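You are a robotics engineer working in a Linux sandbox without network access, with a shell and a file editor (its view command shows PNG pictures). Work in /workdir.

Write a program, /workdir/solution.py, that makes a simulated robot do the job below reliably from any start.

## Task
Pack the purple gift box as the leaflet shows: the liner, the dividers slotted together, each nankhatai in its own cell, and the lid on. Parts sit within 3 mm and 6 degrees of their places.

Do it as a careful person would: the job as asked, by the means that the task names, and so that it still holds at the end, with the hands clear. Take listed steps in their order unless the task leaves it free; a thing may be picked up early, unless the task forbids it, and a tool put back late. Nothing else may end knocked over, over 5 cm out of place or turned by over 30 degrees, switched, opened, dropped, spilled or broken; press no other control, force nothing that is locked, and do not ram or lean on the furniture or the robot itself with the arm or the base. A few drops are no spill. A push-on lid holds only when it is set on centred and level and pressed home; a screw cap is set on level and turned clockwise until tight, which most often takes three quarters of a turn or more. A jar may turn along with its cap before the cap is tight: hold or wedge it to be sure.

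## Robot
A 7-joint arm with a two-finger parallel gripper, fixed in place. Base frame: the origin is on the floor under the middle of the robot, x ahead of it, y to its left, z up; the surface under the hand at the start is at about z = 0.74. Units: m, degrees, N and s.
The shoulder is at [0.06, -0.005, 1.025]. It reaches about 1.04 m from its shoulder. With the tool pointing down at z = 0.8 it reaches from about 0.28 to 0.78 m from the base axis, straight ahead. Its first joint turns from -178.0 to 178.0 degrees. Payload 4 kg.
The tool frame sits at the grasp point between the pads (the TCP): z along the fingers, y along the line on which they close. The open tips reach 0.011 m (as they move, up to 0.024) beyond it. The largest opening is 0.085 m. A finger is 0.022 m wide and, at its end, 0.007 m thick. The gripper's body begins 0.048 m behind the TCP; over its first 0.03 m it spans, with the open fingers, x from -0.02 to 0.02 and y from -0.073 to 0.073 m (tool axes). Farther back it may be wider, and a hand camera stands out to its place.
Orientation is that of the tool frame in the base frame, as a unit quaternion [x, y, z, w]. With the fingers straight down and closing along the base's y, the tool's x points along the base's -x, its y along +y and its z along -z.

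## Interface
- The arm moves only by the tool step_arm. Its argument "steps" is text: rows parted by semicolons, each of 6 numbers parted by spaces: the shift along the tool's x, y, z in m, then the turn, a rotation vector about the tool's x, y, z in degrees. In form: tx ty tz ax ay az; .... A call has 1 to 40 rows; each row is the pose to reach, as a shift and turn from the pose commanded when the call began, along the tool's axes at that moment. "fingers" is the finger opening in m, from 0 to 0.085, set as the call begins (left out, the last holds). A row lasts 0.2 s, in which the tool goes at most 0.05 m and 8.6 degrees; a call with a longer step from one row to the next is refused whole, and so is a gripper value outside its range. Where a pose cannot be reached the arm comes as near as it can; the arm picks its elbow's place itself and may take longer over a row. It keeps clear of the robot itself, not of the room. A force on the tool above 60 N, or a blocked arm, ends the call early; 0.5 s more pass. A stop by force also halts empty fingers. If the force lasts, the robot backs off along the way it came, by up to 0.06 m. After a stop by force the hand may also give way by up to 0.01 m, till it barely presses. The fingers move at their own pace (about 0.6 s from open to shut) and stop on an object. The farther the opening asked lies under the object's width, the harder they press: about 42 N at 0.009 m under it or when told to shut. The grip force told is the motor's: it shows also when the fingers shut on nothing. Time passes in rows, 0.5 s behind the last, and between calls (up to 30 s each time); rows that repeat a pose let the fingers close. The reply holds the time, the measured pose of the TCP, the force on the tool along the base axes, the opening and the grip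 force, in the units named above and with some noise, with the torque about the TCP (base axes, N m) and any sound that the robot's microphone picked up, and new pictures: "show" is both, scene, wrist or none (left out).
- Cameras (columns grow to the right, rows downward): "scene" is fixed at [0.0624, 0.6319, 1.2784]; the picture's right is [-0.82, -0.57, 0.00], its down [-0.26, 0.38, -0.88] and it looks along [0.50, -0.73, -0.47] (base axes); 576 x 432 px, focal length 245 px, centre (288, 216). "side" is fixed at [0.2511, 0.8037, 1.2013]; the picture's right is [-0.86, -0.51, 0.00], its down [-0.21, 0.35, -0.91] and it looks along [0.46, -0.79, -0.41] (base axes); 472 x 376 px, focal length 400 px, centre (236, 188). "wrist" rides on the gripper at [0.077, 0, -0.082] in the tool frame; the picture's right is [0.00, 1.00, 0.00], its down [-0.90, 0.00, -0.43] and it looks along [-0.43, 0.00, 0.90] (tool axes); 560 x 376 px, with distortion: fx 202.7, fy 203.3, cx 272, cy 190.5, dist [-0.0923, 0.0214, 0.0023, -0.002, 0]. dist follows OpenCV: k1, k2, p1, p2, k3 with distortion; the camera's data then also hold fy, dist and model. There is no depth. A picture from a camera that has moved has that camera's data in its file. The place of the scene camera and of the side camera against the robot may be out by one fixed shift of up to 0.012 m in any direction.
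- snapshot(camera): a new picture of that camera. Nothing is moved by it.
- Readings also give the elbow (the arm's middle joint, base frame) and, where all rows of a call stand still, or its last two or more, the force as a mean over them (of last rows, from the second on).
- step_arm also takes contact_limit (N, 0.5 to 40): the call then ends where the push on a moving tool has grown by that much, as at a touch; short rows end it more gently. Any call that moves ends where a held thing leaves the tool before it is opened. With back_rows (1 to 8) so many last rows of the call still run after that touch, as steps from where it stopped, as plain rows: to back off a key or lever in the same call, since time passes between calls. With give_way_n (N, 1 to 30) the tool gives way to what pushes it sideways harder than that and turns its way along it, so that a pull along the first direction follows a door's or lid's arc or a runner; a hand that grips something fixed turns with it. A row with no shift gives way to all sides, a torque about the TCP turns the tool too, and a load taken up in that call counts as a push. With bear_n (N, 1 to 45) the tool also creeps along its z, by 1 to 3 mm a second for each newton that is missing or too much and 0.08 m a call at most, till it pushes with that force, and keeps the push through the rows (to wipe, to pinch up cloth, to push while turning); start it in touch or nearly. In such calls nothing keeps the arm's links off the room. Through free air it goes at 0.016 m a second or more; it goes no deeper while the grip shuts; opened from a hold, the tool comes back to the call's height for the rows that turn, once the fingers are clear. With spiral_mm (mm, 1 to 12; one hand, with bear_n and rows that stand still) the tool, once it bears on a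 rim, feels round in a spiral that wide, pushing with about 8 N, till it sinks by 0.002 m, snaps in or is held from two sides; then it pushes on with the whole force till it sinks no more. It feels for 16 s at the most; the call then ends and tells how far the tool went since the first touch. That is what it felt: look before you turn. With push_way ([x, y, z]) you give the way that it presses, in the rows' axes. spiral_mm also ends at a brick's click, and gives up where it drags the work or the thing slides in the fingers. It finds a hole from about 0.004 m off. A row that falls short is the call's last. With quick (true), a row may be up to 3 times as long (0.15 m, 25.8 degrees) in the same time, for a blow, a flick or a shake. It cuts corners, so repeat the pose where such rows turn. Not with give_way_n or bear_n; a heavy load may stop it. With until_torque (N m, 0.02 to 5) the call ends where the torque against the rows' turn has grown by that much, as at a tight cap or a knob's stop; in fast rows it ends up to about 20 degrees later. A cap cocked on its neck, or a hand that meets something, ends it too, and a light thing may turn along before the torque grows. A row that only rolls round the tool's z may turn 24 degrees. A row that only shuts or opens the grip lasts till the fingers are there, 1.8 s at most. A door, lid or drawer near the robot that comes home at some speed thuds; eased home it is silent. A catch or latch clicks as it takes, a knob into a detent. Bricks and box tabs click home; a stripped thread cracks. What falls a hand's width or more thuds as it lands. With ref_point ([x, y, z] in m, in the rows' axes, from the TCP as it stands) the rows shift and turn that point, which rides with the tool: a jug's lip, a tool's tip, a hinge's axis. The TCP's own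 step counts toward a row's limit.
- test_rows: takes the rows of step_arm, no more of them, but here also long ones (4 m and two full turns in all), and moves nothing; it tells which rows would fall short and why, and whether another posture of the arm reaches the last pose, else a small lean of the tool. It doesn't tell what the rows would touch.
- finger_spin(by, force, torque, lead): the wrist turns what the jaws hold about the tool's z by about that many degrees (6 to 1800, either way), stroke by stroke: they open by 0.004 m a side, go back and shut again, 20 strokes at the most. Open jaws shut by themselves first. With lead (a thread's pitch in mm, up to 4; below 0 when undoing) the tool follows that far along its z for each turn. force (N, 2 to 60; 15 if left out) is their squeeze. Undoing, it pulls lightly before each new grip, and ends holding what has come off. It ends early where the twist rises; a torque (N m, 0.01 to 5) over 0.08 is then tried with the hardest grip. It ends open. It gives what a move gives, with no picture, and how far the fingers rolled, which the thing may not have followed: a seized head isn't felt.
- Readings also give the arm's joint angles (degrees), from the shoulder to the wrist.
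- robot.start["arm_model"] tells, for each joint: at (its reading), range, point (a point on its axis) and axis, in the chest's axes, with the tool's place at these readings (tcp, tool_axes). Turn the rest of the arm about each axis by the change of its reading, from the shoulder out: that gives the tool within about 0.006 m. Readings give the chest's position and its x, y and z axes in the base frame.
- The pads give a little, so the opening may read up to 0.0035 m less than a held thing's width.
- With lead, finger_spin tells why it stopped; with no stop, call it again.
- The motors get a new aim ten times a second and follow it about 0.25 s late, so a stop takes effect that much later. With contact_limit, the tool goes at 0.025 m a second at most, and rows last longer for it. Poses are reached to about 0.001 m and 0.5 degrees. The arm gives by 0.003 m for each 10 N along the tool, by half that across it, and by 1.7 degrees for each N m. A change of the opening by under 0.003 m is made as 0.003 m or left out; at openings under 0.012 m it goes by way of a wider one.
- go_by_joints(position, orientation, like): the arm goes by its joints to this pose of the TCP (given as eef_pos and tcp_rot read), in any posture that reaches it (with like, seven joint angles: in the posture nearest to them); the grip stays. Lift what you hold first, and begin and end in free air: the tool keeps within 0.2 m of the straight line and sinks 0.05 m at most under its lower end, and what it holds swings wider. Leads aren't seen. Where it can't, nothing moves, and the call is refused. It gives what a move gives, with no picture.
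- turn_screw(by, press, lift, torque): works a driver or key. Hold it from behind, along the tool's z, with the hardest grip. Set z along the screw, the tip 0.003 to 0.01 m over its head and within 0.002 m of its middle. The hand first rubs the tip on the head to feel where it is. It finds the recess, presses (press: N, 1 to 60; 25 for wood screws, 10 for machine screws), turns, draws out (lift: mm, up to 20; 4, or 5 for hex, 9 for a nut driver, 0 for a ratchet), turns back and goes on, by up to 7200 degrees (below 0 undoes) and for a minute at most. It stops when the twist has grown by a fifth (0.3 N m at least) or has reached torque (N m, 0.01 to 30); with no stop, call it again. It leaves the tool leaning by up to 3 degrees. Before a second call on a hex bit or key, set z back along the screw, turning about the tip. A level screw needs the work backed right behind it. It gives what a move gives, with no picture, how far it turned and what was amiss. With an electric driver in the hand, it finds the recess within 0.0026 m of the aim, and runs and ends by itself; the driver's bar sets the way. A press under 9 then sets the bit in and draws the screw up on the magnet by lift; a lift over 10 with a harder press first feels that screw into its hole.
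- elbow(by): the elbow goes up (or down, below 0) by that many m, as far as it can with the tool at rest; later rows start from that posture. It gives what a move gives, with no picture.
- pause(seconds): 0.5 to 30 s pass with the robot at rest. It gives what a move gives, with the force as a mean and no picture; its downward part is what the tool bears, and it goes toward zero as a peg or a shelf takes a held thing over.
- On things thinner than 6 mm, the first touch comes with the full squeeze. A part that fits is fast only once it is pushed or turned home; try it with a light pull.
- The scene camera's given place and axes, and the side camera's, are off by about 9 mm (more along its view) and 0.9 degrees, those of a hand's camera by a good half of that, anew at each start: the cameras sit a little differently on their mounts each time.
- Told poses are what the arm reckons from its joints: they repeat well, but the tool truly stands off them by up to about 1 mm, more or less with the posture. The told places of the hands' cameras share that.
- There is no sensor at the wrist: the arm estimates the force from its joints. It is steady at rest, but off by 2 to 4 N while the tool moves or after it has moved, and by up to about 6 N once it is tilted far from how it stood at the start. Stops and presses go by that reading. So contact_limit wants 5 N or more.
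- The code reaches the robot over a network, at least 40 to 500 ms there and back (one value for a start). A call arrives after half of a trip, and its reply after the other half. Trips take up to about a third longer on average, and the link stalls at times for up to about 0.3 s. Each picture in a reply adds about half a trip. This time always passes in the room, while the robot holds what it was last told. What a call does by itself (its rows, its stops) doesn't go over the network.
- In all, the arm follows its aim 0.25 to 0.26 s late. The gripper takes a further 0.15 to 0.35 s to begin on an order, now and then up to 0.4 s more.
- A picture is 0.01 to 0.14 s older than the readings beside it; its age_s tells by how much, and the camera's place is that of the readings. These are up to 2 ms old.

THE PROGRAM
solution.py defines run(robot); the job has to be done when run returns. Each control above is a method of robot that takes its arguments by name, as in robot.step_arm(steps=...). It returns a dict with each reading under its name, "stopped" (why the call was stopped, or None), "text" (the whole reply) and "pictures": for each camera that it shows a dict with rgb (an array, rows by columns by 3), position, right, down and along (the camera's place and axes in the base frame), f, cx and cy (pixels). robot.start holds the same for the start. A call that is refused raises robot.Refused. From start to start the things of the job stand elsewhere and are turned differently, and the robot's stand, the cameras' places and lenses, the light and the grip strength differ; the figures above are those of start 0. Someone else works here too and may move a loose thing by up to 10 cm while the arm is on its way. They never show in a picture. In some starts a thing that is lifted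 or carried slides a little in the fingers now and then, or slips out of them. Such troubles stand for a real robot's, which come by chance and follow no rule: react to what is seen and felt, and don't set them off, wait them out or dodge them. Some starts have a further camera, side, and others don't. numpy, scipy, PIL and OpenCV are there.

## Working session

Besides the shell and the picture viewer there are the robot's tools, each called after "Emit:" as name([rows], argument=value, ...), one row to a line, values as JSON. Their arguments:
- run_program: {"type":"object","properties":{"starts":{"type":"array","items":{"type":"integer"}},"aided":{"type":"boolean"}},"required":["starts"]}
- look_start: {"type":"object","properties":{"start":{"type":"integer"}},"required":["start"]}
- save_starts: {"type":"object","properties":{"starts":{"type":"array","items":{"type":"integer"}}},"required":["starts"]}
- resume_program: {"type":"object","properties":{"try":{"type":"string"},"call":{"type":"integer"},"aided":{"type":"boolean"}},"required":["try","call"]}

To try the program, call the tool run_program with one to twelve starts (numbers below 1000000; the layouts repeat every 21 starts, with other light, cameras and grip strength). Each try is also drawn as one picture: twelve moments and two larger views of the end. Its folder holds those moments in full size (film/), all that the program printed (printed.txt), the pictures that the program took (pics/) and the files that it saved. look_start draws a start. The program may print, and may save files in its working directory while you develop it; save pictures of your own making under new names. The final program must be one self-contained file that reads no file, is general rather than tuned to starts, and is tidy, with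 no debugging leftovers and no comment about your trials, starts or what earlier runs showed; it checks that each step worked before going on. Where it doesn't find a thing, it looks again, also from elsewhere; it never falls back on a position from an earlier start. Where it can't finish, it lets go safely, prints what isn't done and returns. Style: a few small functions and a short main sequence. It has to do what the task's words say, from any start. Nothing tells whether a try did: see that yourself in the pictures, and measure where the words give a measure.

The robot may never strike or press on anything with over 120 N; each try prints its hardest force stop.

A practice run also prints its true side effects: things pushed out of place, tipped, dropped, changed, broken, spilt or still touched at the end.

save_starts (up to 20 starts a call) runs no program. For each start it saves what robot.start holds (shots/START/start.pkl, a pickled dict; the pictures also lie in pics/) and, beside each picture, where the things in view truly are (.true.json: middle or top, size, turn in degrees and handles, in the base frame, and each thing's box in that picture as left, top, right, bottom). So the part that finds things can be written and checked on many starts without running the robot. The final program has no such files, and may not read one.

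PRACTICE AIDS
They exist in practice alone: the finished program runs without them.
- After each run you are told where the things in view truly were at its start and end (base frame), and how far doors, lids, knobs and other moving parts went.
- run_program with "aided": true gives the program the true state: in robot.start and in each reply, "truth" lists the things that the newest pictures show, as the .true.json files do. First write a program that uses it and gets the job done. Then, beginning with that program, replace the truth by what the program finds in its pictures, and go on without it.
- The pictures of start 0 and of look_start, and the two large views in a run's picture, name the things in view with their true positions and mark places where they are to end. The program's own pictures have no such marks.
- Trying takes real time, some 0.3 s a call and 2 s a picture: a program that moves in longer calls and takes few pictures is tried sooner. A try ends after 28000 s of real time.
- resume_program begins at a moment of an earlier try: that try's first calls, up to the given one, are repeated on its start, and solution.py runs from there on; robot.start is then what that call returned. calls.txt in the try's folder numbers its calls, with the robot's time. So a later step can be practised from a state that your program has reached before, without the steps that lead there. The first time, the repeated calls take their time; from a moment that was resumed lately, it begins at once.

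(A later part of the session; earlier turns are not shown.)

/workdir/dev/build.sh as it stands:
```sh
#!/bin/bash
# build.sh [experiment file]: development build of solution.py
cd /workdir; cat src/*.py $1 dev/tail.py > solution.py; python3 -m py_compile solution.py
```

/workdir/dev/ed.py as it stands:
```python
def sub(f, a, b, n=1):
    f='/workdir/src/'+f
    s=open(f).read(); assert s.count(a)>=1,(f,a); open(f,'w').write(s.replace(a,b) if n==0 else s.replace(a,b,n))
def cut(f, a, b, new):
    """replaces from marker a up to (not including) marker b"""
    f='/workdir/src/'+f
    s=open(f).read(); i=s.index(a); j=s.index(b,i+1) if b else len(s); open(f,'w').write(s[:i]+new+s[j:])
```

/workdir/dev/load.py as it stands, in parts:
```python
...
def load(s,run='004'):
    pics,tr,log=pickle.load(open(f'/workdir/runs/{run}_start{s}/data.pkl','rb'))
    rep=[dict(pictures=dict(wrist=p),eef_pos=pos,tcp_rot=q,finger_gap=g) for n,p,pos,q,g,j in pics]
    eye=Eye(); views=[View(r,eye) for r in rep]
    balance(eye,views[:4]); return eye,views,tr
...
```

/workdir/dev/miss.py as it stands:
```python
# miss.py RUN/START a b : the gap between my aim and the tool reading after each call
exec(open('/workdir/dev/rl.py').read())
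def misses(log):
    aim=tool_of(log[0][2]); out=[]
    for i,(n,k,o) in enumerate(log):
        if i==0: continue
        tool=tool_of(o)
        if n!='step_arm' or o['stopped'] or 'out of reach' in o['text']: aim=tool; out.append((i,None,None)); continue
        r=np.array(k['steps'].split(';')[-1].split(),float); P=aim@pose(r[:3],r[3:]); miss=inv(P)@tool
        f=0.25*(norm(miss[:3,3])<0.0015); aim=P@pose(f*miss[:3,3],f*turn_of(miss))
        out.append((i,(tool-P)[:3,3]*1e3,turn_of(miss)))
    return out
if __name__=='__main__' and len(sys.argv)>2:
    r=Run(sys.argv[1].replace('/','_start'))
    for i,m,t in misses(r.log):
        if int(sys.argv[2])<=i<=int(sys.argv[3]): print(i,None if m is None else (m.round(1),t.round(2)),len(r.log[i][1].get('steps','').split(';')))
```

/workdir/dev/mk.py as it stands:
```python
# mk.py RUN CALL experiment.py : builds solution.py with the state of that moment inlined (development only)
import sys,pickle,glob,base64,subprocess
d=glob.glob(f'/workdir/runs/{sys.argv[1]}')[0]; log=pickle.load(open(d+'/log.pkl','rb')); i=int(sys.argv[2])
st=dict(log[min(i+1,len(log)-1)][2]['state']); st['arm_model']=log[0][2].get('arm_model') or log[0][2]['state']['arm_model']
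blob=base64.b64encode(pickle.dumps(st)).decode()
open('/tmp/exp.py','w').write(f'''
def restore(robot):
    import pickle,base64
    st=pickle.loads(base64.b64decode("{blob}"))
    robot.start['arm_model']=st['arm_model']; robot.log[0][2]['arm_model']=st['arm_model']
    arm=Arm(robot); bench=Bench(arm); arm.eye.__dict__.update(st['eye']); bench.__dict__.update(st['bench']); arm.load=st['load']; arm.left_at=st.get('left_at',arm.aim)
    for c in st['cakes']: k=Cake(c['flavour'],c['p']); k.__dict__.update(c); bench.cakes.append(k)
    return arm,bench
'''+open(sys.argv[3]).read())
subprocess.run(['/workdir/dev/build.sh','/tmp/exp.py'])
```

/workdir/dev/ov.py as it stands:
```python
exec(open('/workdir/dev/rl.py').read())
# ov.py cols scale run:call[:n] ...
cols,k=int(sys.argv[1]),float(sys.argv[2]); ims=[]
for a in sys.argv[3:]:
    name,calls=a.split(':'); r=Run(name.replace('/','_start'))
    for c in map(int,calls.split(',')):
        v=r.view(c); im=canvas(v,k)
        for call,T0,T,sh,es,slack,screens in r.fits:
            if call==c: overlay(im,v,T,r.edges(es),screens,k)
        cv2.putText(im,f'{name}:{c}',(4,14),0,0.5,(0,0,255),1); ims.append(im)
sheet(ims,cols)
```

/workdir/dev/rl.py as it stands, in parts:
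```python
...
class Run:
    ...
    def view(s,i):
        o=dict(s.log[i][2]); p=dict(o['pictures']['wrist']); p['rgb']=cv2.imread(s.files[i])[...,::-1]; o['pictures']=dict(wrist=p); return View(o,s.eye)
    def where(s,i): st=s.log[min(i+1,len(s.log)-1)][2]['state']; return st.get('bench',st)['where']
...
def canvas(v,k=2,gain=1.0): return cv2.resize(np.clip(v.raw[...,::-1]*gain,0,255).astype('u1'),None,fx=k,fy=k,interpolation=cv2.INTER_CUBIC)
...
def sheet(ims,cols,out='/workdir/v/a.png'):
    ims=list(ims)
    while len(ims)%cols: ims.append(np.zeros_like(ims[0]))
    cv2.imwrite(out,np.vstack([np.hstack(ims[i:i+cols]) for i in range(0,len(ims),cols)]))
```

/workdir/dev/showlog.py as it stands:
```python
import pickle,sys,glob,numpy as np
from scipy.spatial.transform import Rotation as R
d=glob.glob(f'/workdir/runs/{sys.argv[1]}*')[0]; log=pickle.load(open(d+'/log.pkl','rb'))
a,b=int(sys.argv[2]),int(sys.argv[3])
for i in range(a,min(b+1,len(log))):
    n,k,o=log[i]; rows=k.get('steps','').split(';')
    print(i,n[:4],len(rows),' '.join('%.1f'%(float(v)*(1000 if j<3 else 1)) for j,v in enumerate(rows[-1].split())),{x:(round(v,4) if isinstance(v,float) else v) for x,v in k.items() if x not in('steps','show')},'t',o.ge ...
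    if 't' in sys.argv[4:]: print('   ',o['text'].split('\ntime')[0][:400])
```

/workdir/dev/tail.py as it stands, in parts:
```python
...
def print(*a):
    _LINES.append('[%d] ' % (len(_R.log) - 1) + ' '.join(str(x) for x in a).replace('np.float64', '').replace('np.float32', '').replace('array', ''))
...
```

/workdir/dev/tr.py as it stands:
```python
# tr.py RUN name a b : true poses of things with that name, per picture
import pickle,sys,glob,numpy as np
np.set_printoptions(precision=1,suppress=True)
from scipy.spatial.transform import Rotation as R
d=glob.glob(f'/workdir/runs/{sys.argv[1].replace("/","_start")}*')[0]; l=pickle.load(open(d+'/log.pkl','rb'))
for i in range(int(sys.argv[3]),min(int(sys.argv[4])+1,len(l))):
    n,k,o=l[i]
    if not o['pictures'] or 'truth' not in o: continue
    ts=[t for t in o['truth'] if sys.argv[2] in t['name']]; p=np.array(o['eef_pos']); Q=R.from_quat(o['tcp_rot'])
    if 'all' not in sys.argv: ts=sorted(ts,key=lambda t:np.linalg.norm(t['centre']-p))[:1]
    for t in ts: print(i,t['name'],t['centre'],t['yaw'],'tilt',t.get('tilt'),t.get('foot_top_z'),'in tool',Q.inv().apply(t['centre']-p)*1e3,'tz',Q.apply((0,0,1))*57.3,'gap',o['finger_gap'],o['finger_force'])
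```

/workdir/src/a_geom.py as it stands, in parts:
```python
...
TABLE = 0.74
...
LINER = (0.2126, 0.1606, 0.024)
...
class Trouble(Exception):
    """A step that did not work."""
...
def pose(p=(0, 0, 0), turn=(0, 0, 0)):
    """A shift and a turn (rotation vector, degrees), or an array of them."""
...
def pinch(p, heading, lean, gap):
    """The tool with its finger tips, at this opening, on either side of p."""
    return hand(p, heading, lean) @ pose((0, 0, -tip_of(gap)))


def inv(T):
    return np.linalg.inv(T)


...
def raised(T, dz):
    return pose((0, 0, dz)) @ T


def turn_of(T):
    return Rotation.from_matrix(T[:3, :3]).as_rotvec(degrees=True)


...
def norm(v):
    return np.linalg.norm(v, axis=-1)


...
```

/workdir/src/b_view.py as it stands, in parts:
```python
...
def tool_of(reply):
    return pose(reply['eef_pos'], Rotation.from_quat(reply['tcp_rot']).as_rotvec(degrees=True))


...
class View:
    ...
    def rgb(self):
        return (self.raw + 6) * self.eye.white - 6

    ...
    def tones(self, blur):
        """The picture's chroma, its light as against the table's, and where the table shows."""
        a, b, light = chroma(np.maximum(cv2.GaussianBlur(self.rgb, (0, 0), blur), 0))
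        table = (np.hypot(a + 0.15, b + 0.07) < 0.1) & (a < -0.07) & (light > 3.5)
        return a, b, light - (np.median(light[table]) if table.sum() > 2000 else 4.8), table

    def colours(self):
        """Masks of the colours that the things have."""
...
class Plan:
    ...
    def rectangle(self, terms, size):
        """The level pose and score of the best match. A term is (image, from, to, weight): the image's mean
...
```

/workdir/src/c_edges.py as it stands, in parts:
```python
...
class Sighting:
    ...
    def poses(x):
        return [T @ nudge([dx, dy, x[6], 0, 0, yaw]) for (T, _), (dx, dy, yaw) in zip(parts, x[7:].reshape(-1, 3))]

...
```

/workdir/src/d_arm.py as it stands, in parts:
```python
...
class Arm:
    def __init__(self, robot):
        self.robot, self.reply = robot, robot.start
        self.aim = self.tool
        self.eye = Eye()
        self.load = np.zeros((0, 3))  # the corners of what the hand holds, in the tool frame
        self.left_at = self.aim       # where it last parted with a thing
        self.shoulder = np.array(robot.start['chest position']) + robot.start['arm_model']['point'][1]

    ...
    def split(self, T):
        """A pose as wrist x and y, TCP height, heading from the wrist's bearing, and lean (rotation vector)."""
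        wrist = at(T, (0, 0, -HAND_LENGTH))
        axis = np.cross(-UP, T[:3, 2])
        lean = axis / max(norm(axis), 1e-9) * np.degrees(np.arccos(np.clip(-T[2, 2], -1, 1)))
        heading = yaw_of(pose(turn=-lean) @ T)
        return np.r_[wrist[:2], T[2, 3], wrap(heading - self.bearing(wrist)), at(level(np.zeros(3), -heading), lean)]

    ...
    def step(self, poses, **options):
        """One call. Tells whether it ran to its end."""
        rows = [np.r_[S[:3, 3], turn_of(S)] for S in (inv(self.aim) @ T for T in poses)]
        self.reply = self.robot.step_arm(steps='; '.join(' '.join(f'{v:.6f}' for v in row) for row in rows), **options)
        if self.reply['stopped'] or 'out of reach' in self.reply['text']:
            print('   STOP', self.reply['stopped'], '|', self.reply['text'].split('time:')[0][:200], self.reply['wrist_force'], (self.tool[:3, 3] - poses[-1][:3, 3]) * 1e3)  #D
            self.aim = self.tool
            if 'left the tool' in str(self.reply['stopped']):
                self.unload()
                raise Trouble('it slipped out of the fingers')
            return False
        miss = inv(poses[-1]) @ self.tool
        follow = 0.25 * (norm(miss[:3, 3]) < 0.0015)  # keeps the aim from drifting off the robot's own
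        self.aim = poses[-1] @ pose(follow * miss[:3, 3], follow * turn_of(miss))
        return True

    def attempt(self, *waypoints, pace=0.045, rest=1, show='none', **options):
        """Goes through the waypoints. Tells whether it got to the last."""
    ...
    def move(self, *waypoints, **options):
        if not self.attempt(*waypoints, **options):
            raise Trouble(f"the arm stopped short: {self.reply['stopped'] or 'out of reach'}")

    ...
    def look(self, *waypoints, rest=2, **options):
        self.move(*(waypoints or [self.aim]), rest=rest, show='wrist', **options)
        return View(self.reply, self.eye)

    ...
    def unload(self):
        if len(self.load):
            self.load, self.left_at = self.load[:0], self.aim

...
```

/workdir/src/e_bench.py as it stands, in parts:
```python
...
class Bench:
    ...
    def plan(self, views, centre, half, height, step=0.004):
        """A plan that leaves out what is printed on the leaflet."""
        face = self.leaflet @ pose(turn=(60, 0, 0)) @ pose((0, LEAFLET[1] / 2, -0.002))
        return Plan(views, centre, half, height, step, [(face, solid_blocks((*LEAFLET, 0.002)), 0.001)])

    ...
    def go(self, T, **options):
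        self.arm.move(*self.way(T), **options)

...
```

View /workdir/v/a.png

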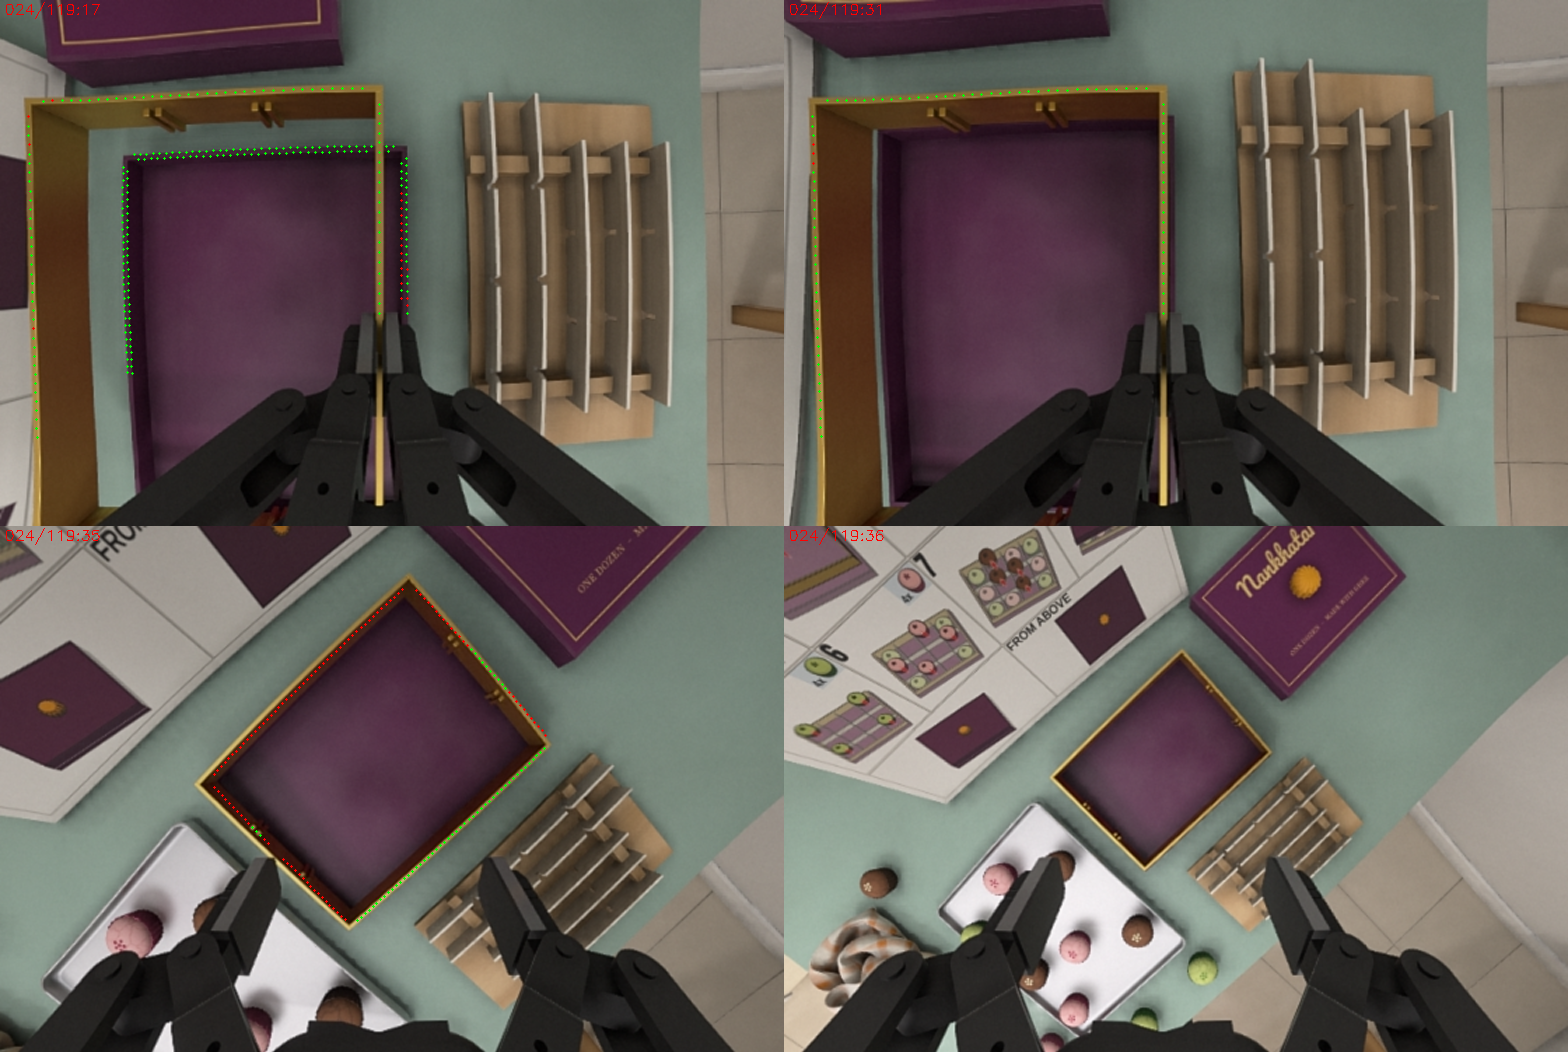

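```bash
cd /workdir && python3 dev/showlog.py 024_start109 79 79 t | cut -c1-600; cat > /tmp/t.py <<'EOF'
exec(open('/workdir/dev/rl.py').read())
for d in sorted(glob.glob('/workdir/runs/02[14]*')):
    log=pickle.load(open(d+'/log.pkl','rb')); k=log[1][1]
    res=[]
    for mode in (0,1):
        aim=pose(k['position'],Rotation.from_quat(k['orientation']).as_rotvec(degrees=True)) if mode else tool_of(log[1][2]); out=[]
        for n,kk,o in log[2:]:
            if n!='step_arm' or o['stopped'] or 'out of reach' in o['text']: break
            r=np.array(kk['steps'].split(';')[-1].split(),float); aim=aim@pose(r[:3],r[3:]); out.append(norm((tool_of(o)-aim)[:3,3])*1e3)
        res.append('%.2f %.2f'%(np.median(out),max(out)))
    print(d[-8:],len(out),res)
EOF
python3 /tmp/t.py
```

```text
79 step 12 -8.9 -0.0 27.7 -0.0 0.0 -0.0 {'contact_limit': 8} t 172.9 [0.6709, -0.0835, 0.7911] F [1.4, -0.8, 2.2] gap 0.0019 33.9 stopped in row 7: the force on the tool changed by as much as was asked; the commanded pose now lies on the row's line, as far along as the tool got 
    time: 172.9
eef_pos: [0.6709, -0.0835, 0.7911]
tcp_rot: [-0.668, 0.728, -0.104, -0.113]
wrist_force: [1.4, -0.8, 2.2]
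ft_torque: [0.05, 0.13, -0.14]
finger_gap: 0.0019
finger_force: 33.9
joint angles: [-6.1, 58.3, -15.2, 64.6, 33.9, 64.8, -113.8]
elbow: [0.415, -0.043, 1.247]
joints allow a turn about the tool's z of: [110.0, -300.0]
chest position: [0.0002, 0.0002, 1.0249]
chest axes: [[1.0, 0.0,
start100 283 ['1.57 4.31', '0.69 2.20']
start101 56 ['2.57 3.35', '0.49 0.90']
start102 282 ['2.23 3.99', '0.62 1.79']
start103 54 ['2.21 2.90', '0.38 0.92']
_start94 56 ['1.24 1.72', '0.51 1.12']
_start95 277 ['2.57 4.03', '0.64 3.30']
_start96 294 ['0.86 2.56', '1.16 2.28']
_start97 292 ['1.85 3.98', '0.82 1.86']
_start98 309 ['2.05 3.67', '1.21 4.22']
_start99 281 ['3.47 6.36', '0.53 2.74']
start105 101 ['2.70 4.32', '0.51 2.51']
start107 72 ['1.12 2.06', '0.47 0.92']
start109 77 ['3.70 4.55', '0.47 2.55']
start114 82 ['2.20 3.94', '0.49 1.00']
start119 48 ['2.98 5.18', '0.55 1.87']
start123 191 ['3.05 5.90', '0.68 1.57']
```

```bash
cd /workdir && cat > /tmp/t.py <<'EOF'
import glob,pickle,re,collections
c=collections.Counter()
for d in sorted(glob.glob('/workdir/runs/*')):
    try: log=pickle.load(open(d+'/log.pkl','rb'))
    except Exception: continue
    for n,k,o in log[1:]:
        if o.get('stopped'): c['S '+re.sub(r'[\d.]+','#',o['stopped'])]+=1
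        for l in o['text'].split('\n'):
            if 'reach' in l: c['T '+re.sub(r'[\d.]+','#',l)]+=1
for k,v in c.items(): print(v,k[:400])
EOF
python3 /tmp/t.py
```

```text
Traceback (most recent call last):
  File "/tmp/t.py", line 6, in <module>
    for n,k,o in log[1:]:
        ^^^^^
ValueError: too many values to unpack (expected 3)
```

```bash
cd /workdir && sed -i 's/for n,k,o in log\[1:\]:/for n,k,o in [l for l in log[1:] if len(l)==3]:/' /tmp/t.py && python3 /tmp/t.py
```

```text
12 S stopped in row #: the held thing left the tool; the commanded pose is now the measured one
31 S stopped in row #: the force on the tool changed by as much as was asked; the commanded pose now lies on the row's line, as far along as the tool got
16 T out of reach, approached as far as the arm can: row # (row #: joint # at its end (# is at the shoulder); short by # m and # degrees)
1 T out of reach, approached as far as the arm can: row # (row #: joint #, # at its end (# is at the shoulder); short by # m and # degrees)
```

```bash
cd /workdir && awk -F'[][]' '$2>=65 && $2<=112' runs/024_start109/notes.txt | cut -c1-170 | grep -v 'find'; python3 dev/miss.py 024/109 72 84; python3 dev/tr.py 024/109 'long divider' 65 93
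```

```text
[65]    strips [('0.73', ([ 0.467, -0.352,  0.757]), '87 0'), ('0.18', ([ 0.466, -0.352,  0.757]), '87 56')]
[65]    notch 0 0.67
[65]    grip 41.0 [((0.485), ([-62.,  -0., -18.,   0.])), ((0.622), ([-96.,   0., -18.,   0.]))]
[66]    take long divider 1.00 [ 0.473 -0.062 -0.   ] [ 0.467 -0.352  0.739] 86.92754479745777
[69]    gap 0.0019 33.5
[69]    held 1.00 [-0.439 -1.765  0.   ] [0.   0.   0.01]
[71]    held 1.00 [0.    0.01  0.043] [-0.    -0.     0.012]
[71]    track liner 1.00 [-0.075  0.531  0.   ] -0.07 0.0
[77]    settle 4 [[0.24, 0.3], [0.24, 0.3], [0.13, 0.31], [0.13, 0.31]]
[78]    held 1.00 [ 0.     0.005 -0.017] [-0. -0. -0.]
[79]    STOP stopped in row 7: the force on the tool changed by as much as was asked; the commanded pose now lies on the row's line, as far along as the tool got |  [1.4,
[80]    STOP stopped in row 6: the force on the tool changed by as much as was asked; the commanded pose now lies on the row's line, as far along as the tool got |  [1.2,
[80]   down [1.2, -0.5, 2.5] [[0.11, -0.25, 10.16], [0.09, 0.2, 12.21]]
[82]    held 1.00 [  0.      0.003 -10.727] [-0.    -0.    -0.014]
[82]    track liner 1.00 [-0.333  0.276 -0.   ] -0.14 0.0
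[88]    settle 4 [[-0.05, 0.27], [-0.05, 0.27], [0.01, 0.26], [0.01, 0.27]]
[89]    held 1.00 [ 0.    -0.004  0.038] [ 0.    -0.    -0.009]
[90]   down [0.3, -0.9, 3.3] [[0.0, -0.24, 0.62], [0.0, -0.34, 1.47]]
[93]    track liner 1.00 [ 0.024 -0.66   0.   ] 0.05 0.0
[93]    placed 0.50 [-0.742 -2.437] -1.27 [ -0.132  31.054 241.377]
[93] NOT DONE
[97]    strips [('0.68', ([ 0.669, -0.092,  0.773]), '85 7'), ('0.15', ([ 0.67 , -0.091,  0.772]), '84 9')]
[97]    notch 0 0.72
[97]    grip 44.3 [((0.622), ([-93.,   0., -11.,   0.])), ((0.622), ([-96.,   0., -18.,   0.]))]
[98]    take long divider 1.00 [-1.726 -0.134  0.   ] [ 0.669 -0.091  0.755] 84.50941433539064
[101]    gap 0.0019 34.2
[101]    held 1.00 [0.361 0.614 0.   ] [-0.     0.     0.062]
[103]    held 1.00 [ 0.     0.009 -0.016] [-0.    -0.    -0.004]
[103]    track liner 1.00 [-0.393  0.337  0.   ] -0.08 0.0
[107]    settle 2 [[-0.24, -0.13], [-0.24, -0.13], [0.35, -0.19], [0.35, -0.18]]
[108]    held 1.00 [ 0.    -0.003 -0.01 ] [-0.    -0.    -0.013]
[109]   down [-1.4, -2.8, 1.2] [[-0.06, 0.35, 0.37], [-0.06, -0.28, 0.87]]
[112]    track liner 1.00 [ 0.174 -0.463 -0.   ] -0.10 0.0
[112]    placed 1.00 [ 0.908 -0.274] -0.22 [  0.288  30.201 241.655]
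[112] == long divider
72 (array([ 2.1,  2.5, -2.2]), array([-0.  , -0.48, -0.26])) 2
73 (array([ 2. ,  2.6, -2. ]), array([-0.03, -0.49, -0.1 ])) 4
74 (array([ 1.5,  3. , -2. ]), array([ 0.08, -0.41, -0.25])) 4
75 (array([ 2.1,  3.1, -1.6]), array([-0.28, -0.05,  0.03])) 4
76 (array([ 1.8,  2.7, -2.3]), array([ 0.2 , -0.48, -0.47])) 4
77 (array([ 1.5,  2.5, -2.3]), array([ 0.13, -0.16,  0.01])) 4
78 (array([ 1.6,  2.5, -2.3]), array([ 0.13, -0.16,  0.01])) 3
79 None 12
80 None 8
81 (array([-0.6, -0.1,  0.1]), array([-0.24,  0.42,  0.05])) 5
82 (array([-0.5,  0.1,  0.3]), array([-0.15,  0.35, -0.11])) 3
83 (array([0.2, 0. , 0. ]), array([-0.35,  0.35,  0.22])) 2
84 (array([ 0.4, -0.2,  0.1]), array([-0.1 , -0.06,  0.1 ])) 4
65 long divider [0.467, -0.352, 0.749] -93.0 tilt 0 [0.74, 0.758] in tool [ 12.4 -62.3 108.7] tz [ 13.3 -14.  -53.9] gap 0.0852 0.1
66 long divider [0.467, -0.352, 0.749] -93.0 tilt 0 [0.74, 0.758] in tool [-8.1  2.8 53. ] tz [ -1.  -17.2 -54.6] gap 0.0163 0.0
69 long divider [0.469, -0.352, 0.749] -93.0 tilt 0 [0.74, 0.758] in tool [ 2.7  0.4 19.6] tz [ -1.  -17.2 -54.6] gap 0.0019 33.5
71 long divider [0.672, -0.09, 0.793] -95.0 tilt 0 [0.784, 0.802] in tool [ 3.3 -0.3 19.7] tz [ -1.6 -17.  -54.7] gap 0.0019 33.9
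78 long divider [0.67, -0.092, 0.783] -95.0 tilt 0 [0.774, 0.793] in tool [ 3.  -0.4 19.8] tz [ -1.5 -17.3 -54.6] gap 0.0019 34.0
82 long divider [0.669, -0.092, 0.796] -95.0 tilt 6 [0.777, 0.816] in tool [ 2.9 -0.2 19.4] tz [ -1.8 -17.8 -54.4] gap 0.0019 33.9
89 long divider [0.669, -0.092, 0.796] -95.0 tilt 6 [0.776, 0.816] in tool [ 3.2 -0.  20.1] tz [ -1.6 -17.4 -54.6] gap 0.0019 33.8
93 long divider [0.669, -0.092, 0.765] -95.0 tilt 7 [0.744, 0.786] in tool [ 34.6  -1.5 128.2] tz [ 19.4  -2.7 -53.9] gap 0.0847 0.0
```

```bash
cd /workdir && cat dev/ed.py && python3 - <<'EOF'
exec(open('dev/ed.py').read())
cut('d_arm', "            self.aim = self.tool\n            if 'left the tool'", "        return True\n\n    def attempt", '''            way, gone = (poses[-1] - self.aim)[:3, 3], (self.tool - self.aim)[:3, 3]
            on_line = "row's line" in str(self.reply['stopped'])
            self.aim = pose(way * (way @ gone) / (way @ way + 1e-12)) @ self.aim if on_line else self.tool
            if 'left the tool' in str(self.reply['stopped']):
                self.unload()
                raise Trouble('it slipped out of the fingers')
            return False
        miss = inv(poses[-1]) @ self.tool
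        follow = 0.25 / max(1.0, norm(miss[:3, 3]) / 0.0015)  # keeps the aim from drifting off the robot's own
        self.aim = poses[-1] @ pose(follow * miss[:3, 3], follow * turn_of(miss))
''')
EOF
sed -n '/def step/,/def attempt/p;/def unfold/,$p' src/d_arm.py; cat runs/024_start105/calls.txt | sed -n '98,104p' | cut -c1-100
```

```text
def sub(f, a, b, n=1):
    f='/workdir/src/'+f
    s=open(f).read(); assert s.count(a)>=1,(f,a); open(f,'w').write(s.replace(a,b) if n==0 else s.replace(a,b,n))
def cut(f, a, b, new):
    """replaces from marker a up to (not including) marker b"""
    f='/workdir/src/'+f
    s=open(f).read(); i=s.index(a); j=s.index(b,i+1) if b else len(s); open(f,'w').write(s[:i]+new+s[j:])
    def step(self, poses, **options):
        """One call. Tells whether it ran to its end."""
        rows = [np.r_[S[:3, 3], turn_of(S)] for S in (inv(self.aim) @ T for T in poses)]
        self.reply = self.robot.step_arm(steps='; '.join(' '.join(f'{v:.6f}' for v in row) for row in rows), **options)
        if self.reply['stopped'] or 'out of reach' in self.reply['text']:
            print('   STOP', self.reply['stopped'], '|', self.reply['text'].split('time:')[0][:200], self.reply['wrist_force'], (self.tool[:3, 3] - poses[-1][:3, 3]) * 1e3)  #D
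            self.aim = self.tool
            if 'left the tool' in str(self.reply['stopped']):
                self.unload()
                raise Trouble('it slipped out of the fingers')
            return False
        miss = inv(poses[-1]) @ self.tool
        follow = 0.25 * (norm(miss[:3, 3]) < 0.0015)  # keeps the aim from drifting off the robot's own
        self.aim = poses[-1] @ pose(follow * miss[:3, 3], follow * turn_of(miss))
        return True

    def attempt(self, *waypoints, pace=0.045, rest=1, show='none', **options):
    def unfold(self, T):
        """Goes to T with the elbow up and the wrist in the middle of its range."""
        like = [-self.bearing(T[:3, 3]), 10, 0, 100, 0, 40, 0]
        self.reply = self.robot.go_by_joints(position=T[:3, 3].tolist(), like=like,
                                             orientation=Rotation.from_matrix(T[:3, :3]).as_quat().tolist())
        self.aim = self.tool
98 221.4 s step_arm
99 223.1 s step_arm
100 224.8 s step_arm
101 229.9 s step_arm
102 231.6 s step_arm
103 232.6 s step_arm
104 233.8 s step_armTraceback (most recent call last):
  File "<stdin>", line 2, in <module>
  File "<string>", line 7, in cut
FileNotFoundError: [Errno 2] No such file or directory: '/workdir/src/d_arm'
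```

```bash
cd /workdir && python3 - <<'EOF'
exec(open('dev/ed.py').read())
cut('d_arm.py', "            self.aim = self.tool\n            if 'left the tool'", "        return True\n\n    def attempt", '''            way, gone = (poses[-1] - self.aim)[:3, 3], (self.tool - self.aim)[:3, 3]
            on_line = "row's line" in str(self.reply['stopped'])
            self.aim = pose(way * (way @ gone) / (way @ way + 1e-12)) @ self.aim if on_line else self.tool
            if 'left the tool' in str(self.reply['stopped']):
                self.unload()
                raise Trouble('it slipped out of the fingers')
            return False
        miss = inv(poses[-1]) @ self.tool
        follow = 0.25 / max(1.0, norm(miss[:3, 3]) / 0.0015)  # keeps the aim from drifting off the robot's own
        self.aim = poses[-1] @ pose(follow * miss[:3, 3], follow * turn_of(miss))
''')
sub('d_arm.py', "as_quat().tolist())\n        self.aim = self.tool", "as_quat().tolist())\n        self.aim = T")
EOF
cat > dev/e8.py <<'EOF'
def tr(arm, name):
    return [(t['centre'], t['yaw'], t.get('tilt')) for t in arm.reply['truth'] if name in t['name']]
def run(robot):
    arm, bench = restore(robot)
    for _ in range(3): arm.move(arm.aim)
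    p = np.array([0.546, -0.005, 0.756]); print(bench.table, tr(arm, 'short'))
    for k, (dz, shift) in enumerate([(0.0012, (0.01, 0, 0)), (0.0006, (0.01, 0, 0)), (0.0, (0.01, 0, 0)), (-0.0006, (0.01, 0, 0)), (-0.0012, (0.01, 0, 0)), (-0.0006, (-0.01, 0, 0)), (-0.0012, (0, 0.01, 0))]):
        T = pinch(p + (0, 0, dz + bench.table - TABLE), 90, 0, 0.0)
        bench.go(raised(T, 0.01), fingers=0.0)
        arm.move(T, pace=0.003, rest=3); f = arm.reply['wrist_force']; m = (arm.tool - T)[:3, 3] * 1e3
        arm.move(pose(shift) @ T, pace=0.003, rest=2); g = arm.reply['wrist_force']; n = (arm.tool - arm.aim)[:3, 3] * 1e3
        arm.look(raised(arm.aim, 0.03))
        c = tr(arm, 'short'); print('dz', dz, shift, f, m, g, n, c)
        p[:2] = c[0][0][:2]
EOF
python3 dev/mk.py 024_start105 100 dev/e8.py
```

```text
(no output)
```

Emit:
resume_program(try="024_start105", call=100, aided=true)

```text
start 105: the program ran to its end; ended at 273 s after 31 calls; force stops 0; side effects: none; picture: runs/025_start105/film.png
truly, at the start (base frame, m): gift box middle [0.728, -0.001, 0.748], turned -85.0 degrees; gold liner middle [0.55, -0.29, 0.752], turned -87.0 degrees; long divider middle [0.608, -0.007, 0.755], turned -90.0 degrees; long divider middle [0.582, -0.007, 0.755], turned -90.0 degrees; short divider middle [0.556, -0.007, 0.755], turned -90.0 degrees; short divider middle [0.53, -0.006, 0.755], turned -90.0 degrees; short divider middle [0.504, -0.006, 0.755], turned -90.0 degrees; pistachio nankhatai middle [0.98, 0.367, 0.754], turned 56.0 degrees; pistachio nankhatai middle [0.677, 0.327, 0.758], turned 120.0 degrees; pistachio nankhatai middle [0.761, 0.335, 0.758], turned -176.0 degrees; pistachio nankhatai middle [0.639, 0.432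, 0.754], turned -171.0 degrees; rose nankhatai middle [0.584, 0.26, 0.758], turned -90.0 degrees; rose nankhatai middle [0.652, 0.26, 0.758], turned -90.0 degrees; rose nankhatai middle [0.728, 0.173, 0.758], turned -35.0 degrees; rose nankhatai middle [0.889, 0.313, 0.754], turned -59.0 degrees; cocoa nankhatai middle [0.58, 0.334, 0.758], turned 20.0 degrees
truly, at the end (base frame, m): gift box middle [0.729, -0.001, 0.748], turned -86.0 degrees; gold liner middle [0.729, -0.001, 0.756], turned -86.0 degrees; long divider middle [0.755, 0.001, 0.753], turned 94.0 degrees; long divider middle [0.703, -0.003, 0.753], turned 94.0 degrees; short divider middle [0.555, 0.005, 0.755], turned -91.0 degrees; short divider middle [0.532, 0.003, 0.755], turned -91.0 degrees; short divider middle [0.506, 0.004, 0.755], turned -91.0 degrees; pistachio nankhatai middle [0.98, 0.367, 0.754], turned 56.0 degrees; pistachio nankhatai middle [0.677, 0.327, 0.758], turned 120.0 degrees; pistachio nankhatai middle [0.761, 0.335, 0.758], turned -176.0 degrees; pistachio nankhatai middle [0.639, 0.432, 0.754], turned -171.0 degrees; rose nankhatai middle [0.584, 0.26, 0.758], turned -90.0 degrees; rose nankhatai middle [0.652, 0.26, 0.758], turned -90.0 degrees; rose nankhatai middle [0.728, 0.173, 0.758], turned -35.0 degrees; rose nankhatai middle [0.889, 0.313, 0.754], turned -59.0 degrees; cocoa nankhatai middle [0.58, 0.334, 0.758], turned 20.0 degrees
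```

```bash
cd /workdir && cat runs/025*/notes.txt | tr -d "(),'" | cut -c1-260
```

```text
[3] 0.7391662016224487 [[0.546 -0.005 0.755] -91.0 90 [0.529 -0.006 0.755] -91.0 0 [0.503 -0.005 0.755] -91.0 0]
[7] dz 0.0012 0.01 0 0 [-0.4 -0.5 -0.1] [ 0.    -0.2   -0.183] [-0.6 -0.3 -1.3] [ 0.075  0.    -0.212] [[0.546 -0.005 0.755] -91.0 90 [0.529 -0.006 0.755] -91.0 0 [0.503 -0.005 0.755] -91.0 0]
[11] dz 0.0006 0.01 0 0 [0.2 -0.8 -1.8] [ 0.2   -0.2    0.117] [-0.2 -1.0 1.1] [ 0.15   0.    -0.062] [[0.547 -0.005 0.755] -91.0 90 [0.529 -0.006 0.755] -91.0 0 [0.503 -0.005 0.755] -91.0 0]
[15] dz 0.0 0.01 0 0 [-0.1 -0.5 0.7] [0.2   0.2   0.417] [-1.7 -1.2 1.3] [-0.15  -0.075  0.238] [[0.55 -0.004 0.755] -91.0 90 [0.53 -0.006 0.755] -91.0 0 [0.504 -0.005 0.755] -91.0 0]
[19] dz -0.0006 0.01 0 0 [0.0 -1.4 2.9] [ 0.4   -0.2    1.017] [-1.9 -1.2 4.8] [-0.225 -0.075  0.763] [[0.555 -0.004 0.755] -91.0 90 [0.533 -0.006 0.755] -91.0 0 [0.507 -0.005 0.755] -91.0 0]
[23] dz -0.0012 0.01 0 0 [-1.5 0.0 2.9] [ 0.4   -0.4    1.417] [-1.8 0.2 3.8] [-0.39   0.468  1.184] [[0.561 -0.004 0.755] -91.0 90 [0.537 -0.005 0.755] -91.0 0 [0.512 -0.005 0.755] -91.0 0]
[27] dz -0.0006 -0.01 0 0 [0.2 -0.8 2.1] [0.3   0.1   0.817] [0.8 0.6 3.9] [ 0.675 -0.075  0.763] [[0.554 -0.004 0.755] -91.0 90 [0.531 -0.005 0.755] -91.0 0 [0.505 -0.005 0.755] -91.0 0]
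[31] dz -0.0012 0 0.01 0 [-0.9 -0.4 3.9] [-0.2   -0.3    1.617] [0.8 -2.3 3.5] [ 0.567 -0.729  1.311] [[0.555 0.005 0.755] -91.0 90 [0.532 0.003 0.755] -91.0 0 [0.506 0.004 0.755] -91.0 0]
```

```bash
cd /workdir && python3 dev/showlog.py 024_start114 41 47 | cut -c1-200; python3 dev/miss.py 024/114 42 46; python3 dev/tr.py 024/114 'long divider' 41 52; python3 dev/ov.py 2 1.2 024/114:38,39,41,63
```

```text
41 step 5 65.9 64.9 24.0 -1.9 -0.0 5.3 {'fingers': 0.085} t 103.7 [0.6169, 0.3523, 0.8496] F [-0.7, 1.2, 0.2] gap 0.0851 0.1  
42 step 8 16.2 -57.9 41.3 -15.3 22.8 36.7 {'fingers': 0.025} t 108.0 [0.6101, 0.4169, 0.8168] F [0.4, 1.1, 0.6] gap 0.0256 0.0  
43 step 2 -16.5 2.6 18.7 -0.1 0.0 0.0 {'contact_limit': 10} t 109.9 [0.6101, 0.4169, 0.7909] F [0.4, 1.3, 0.9] gap 0.0256 0.1  
44 step 5 -0.0 0.0 0.0 -0.0 0.0 0.0 {'fingers': 0.0155} t 112.1 [0.6105, 0.4167, 0.792] F [1.0, 0.7, 2.3] gap 0.0157 0.6  
45 step 3 0.0 0.0 0.0 -0.0 -0.0 -0.0 {} t 113.4 [0.6104, 0.4167, 0.7919] F [1.1, 0.9, 2.4] gap 0.0157 0.6  
46 step 5 0.0 -0.0 -0.0 -0.0 -0.0 0.0 {'fingers': 0.0277} t 115.5 [0.6103, 0.4167, 0.791] F [0.7, 1.4, 1.4] gap 0.0275 0.0  
47 step 4 29.2 -4.6 -32.9 -0.0 -0.0 0.0 {} t 117.0 [0.6107, 0.4166, 0.836] F [-0.2, 1.2, 0.4] gap 0.0275 0.0  
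42 (array([-0.3,  0.2,  0.1]), array([ 0.25, -0.04, -0.03])) 8
43 (array([-0.3,  0.2, -0.8]), array([ 0.14, -0.14, -0.06])) 2
44 (array([ 0.2, -0. ,  0.5]), array([ 0.1 , -0.11, -0.05])) 5
45 (array([ 0. , -0. ,  0.3]), array([ 0.08, -0.08, -0.04])) 3
46 (array([-0.1, -0. , -0.7]), array([ 0.06, -0.06, -0.03])) 5
41 long divider [0.61, 0.327, 0.755] -5.0 tilt 0 [0.746, 0.764] in tool [-50.8  17.7  82.1] tz [ 16.5  10.7 -53.8] gap 0.0851 0.1
45 long divider [0.618, 0.42, 0.769] -6.0 tilt 90 [0.768, 0.77] in tool [-10.   -1.7  22.1] tz [ 38.2   0.3 -42.7] gap 0.0157 0.6
48 long divider [0.618, 0.42, 0.769] -6.0 tilt 90 [0.768, 0.77] in tool [-33.2  47.6  99.2] tz [ 14.8  12.8 -53.8] gap 0.0848 0.0
49 long divider [0.618, 0.42, 0.769] -6.0 tilt 90 [0.768, 0.77] in tool [-56.2  12.1  63.5] tz [ 17.8  13.8 -52.7] gap 0.0848 0.1
50 long divider [0.618, 0.42, 0.769] -6.0 tilt 90 [0.768, 0.77] in tool [ 5.2 81.1 88. ] tz [ 14.3  13.5 -53.8] gap 0.0848 0.1
51 long divider [0.61, 0.327, 0.755] -5.0 tilt 0 [0.746, 0.764] in tool [ 14.   80.8 105.4] tz [ 15.2  12.4 -53.9] gap 0.0848 0.0
52 long divider [0.61, 0.327, 0.755] -5.0 tilt 0 [0.746, 0.764] in tool [-50.9  17.6  82.6] tz [ 16.6  10.4 -53.9] gap 0.0848 0.0
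```

View /workdir/v/a.png

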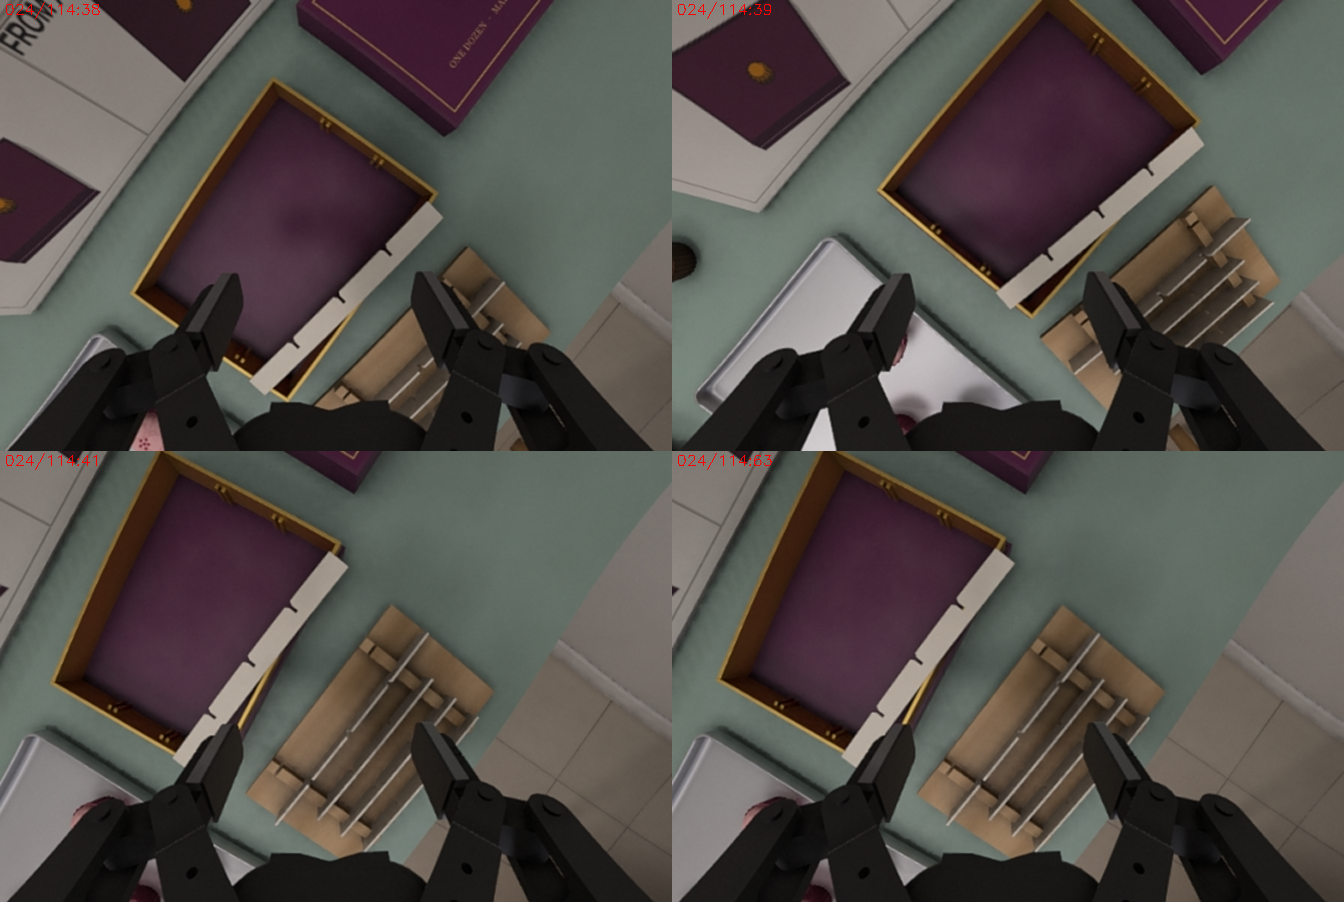

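```bash
cd /workdir && cat > /tmp/t.py <<'EOF'
exec(open('/workdir/dev/rl.py').read())
ims=[]
for name,calls in (('024_start119',(11,35,36)),('024_start114',(11,38,37)),):
    r=Run(name)
    for c in calls:
        v=r.view(c); b=r.bench(c); im=canvas(v,1); m=v.colours(); a,bb,l,_=v.tones(0.8)
        im[m['gold']]=(0,255,255); ims.append(im)
        print(name,c,end=' ')
        for h in (0.012,0.02,0.026,0.032):
            p=b.plan([v],b.where['liner'][:3,3],0.28,b.table+h); g=p.masks['gold']
            T,s=p.rectangle([(g,-0.007,0.004,1),(g,-1,-0.025,-1)],LINER); print('%.2f'%s,T[:2,3],end=' | ')
        print()
r=Run('024_start119'); v=r.view(35); a,b,l,_=v.tones(0.8)
for y in range(108,132,2): print(y,'%.2f %.2f %.2f'%(a[y,215],b[y,215],l[y,215]),v.rgb[y,215].round())
sheet(ims,3)
EOF
OMP_NUM_THREADS=1 python3 /tmp/t.py
```

```text
024_start119 11 0.84 [ 0.855 -0.344] | 0.72 [ 0.855 -0.344] | 0.56 [ 0.851 -0.344] | 0.43 [ 0.847 -0.336] | 
024_start119 35 0.12 [0.768 0.011] | 0.11 [0.768 0.007] | 0.14 [ 0.772 -0.005] | 0.17 [ 0.768 -0.005] | 
024_start119 36 0.05 [0.768 0.003] | 0.06 [ 0.768 -0.005] | 0.08 [ 0.768 -0.005] | 0.08 [ 0.768 -0.005] | 
024_start114 11 0.77 [0.869 0.323] | 0.65 [0.869 0.323] | 0.49 [0.861 0.323] | 0.39 [0.857 0.323] | 
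024_start114 38 0.10 [0.626 0.495] | 0.11 [0.622 0.487] | 0.10 [0.622 0.487] | 0.10 [0.618 0.487] | 
024_start114 37 0.09 [0.618 0.491] | 0.14 [0.622 0.487] | 0.13 [0.622 0.487] | 0.11 [0.622 0.487] | 
108 0.16 -0.49 0.02 [172. 147.  88.]
110 0.30 -0.59 -0.51 [94. 65. 29.]
112 0.54 -0.53 -1.12 [68. 35. 19.]
114 0.56 -0.35 -1.18 [68. 36. 23.]
116 0.54 -0.27 -1.16 [68. 37. 27.]
118 0.54 -0.13 -1.20 [67. 37. 31.]
120 0.61 0.14 -1.47 [52. 25. 31.]
122 0.58 0.35 -1.60 [41. 20. 33.]
124 0.43 0.32 -1.41 [46. 29. 42.]
126 0.39 0.28 -1.30 [49. 32. 44.]
128 0.37 0.26 -1.22 [53. 35. 47.]
130 0.36 0.26 -1.14 [58. 39. 52.]
```

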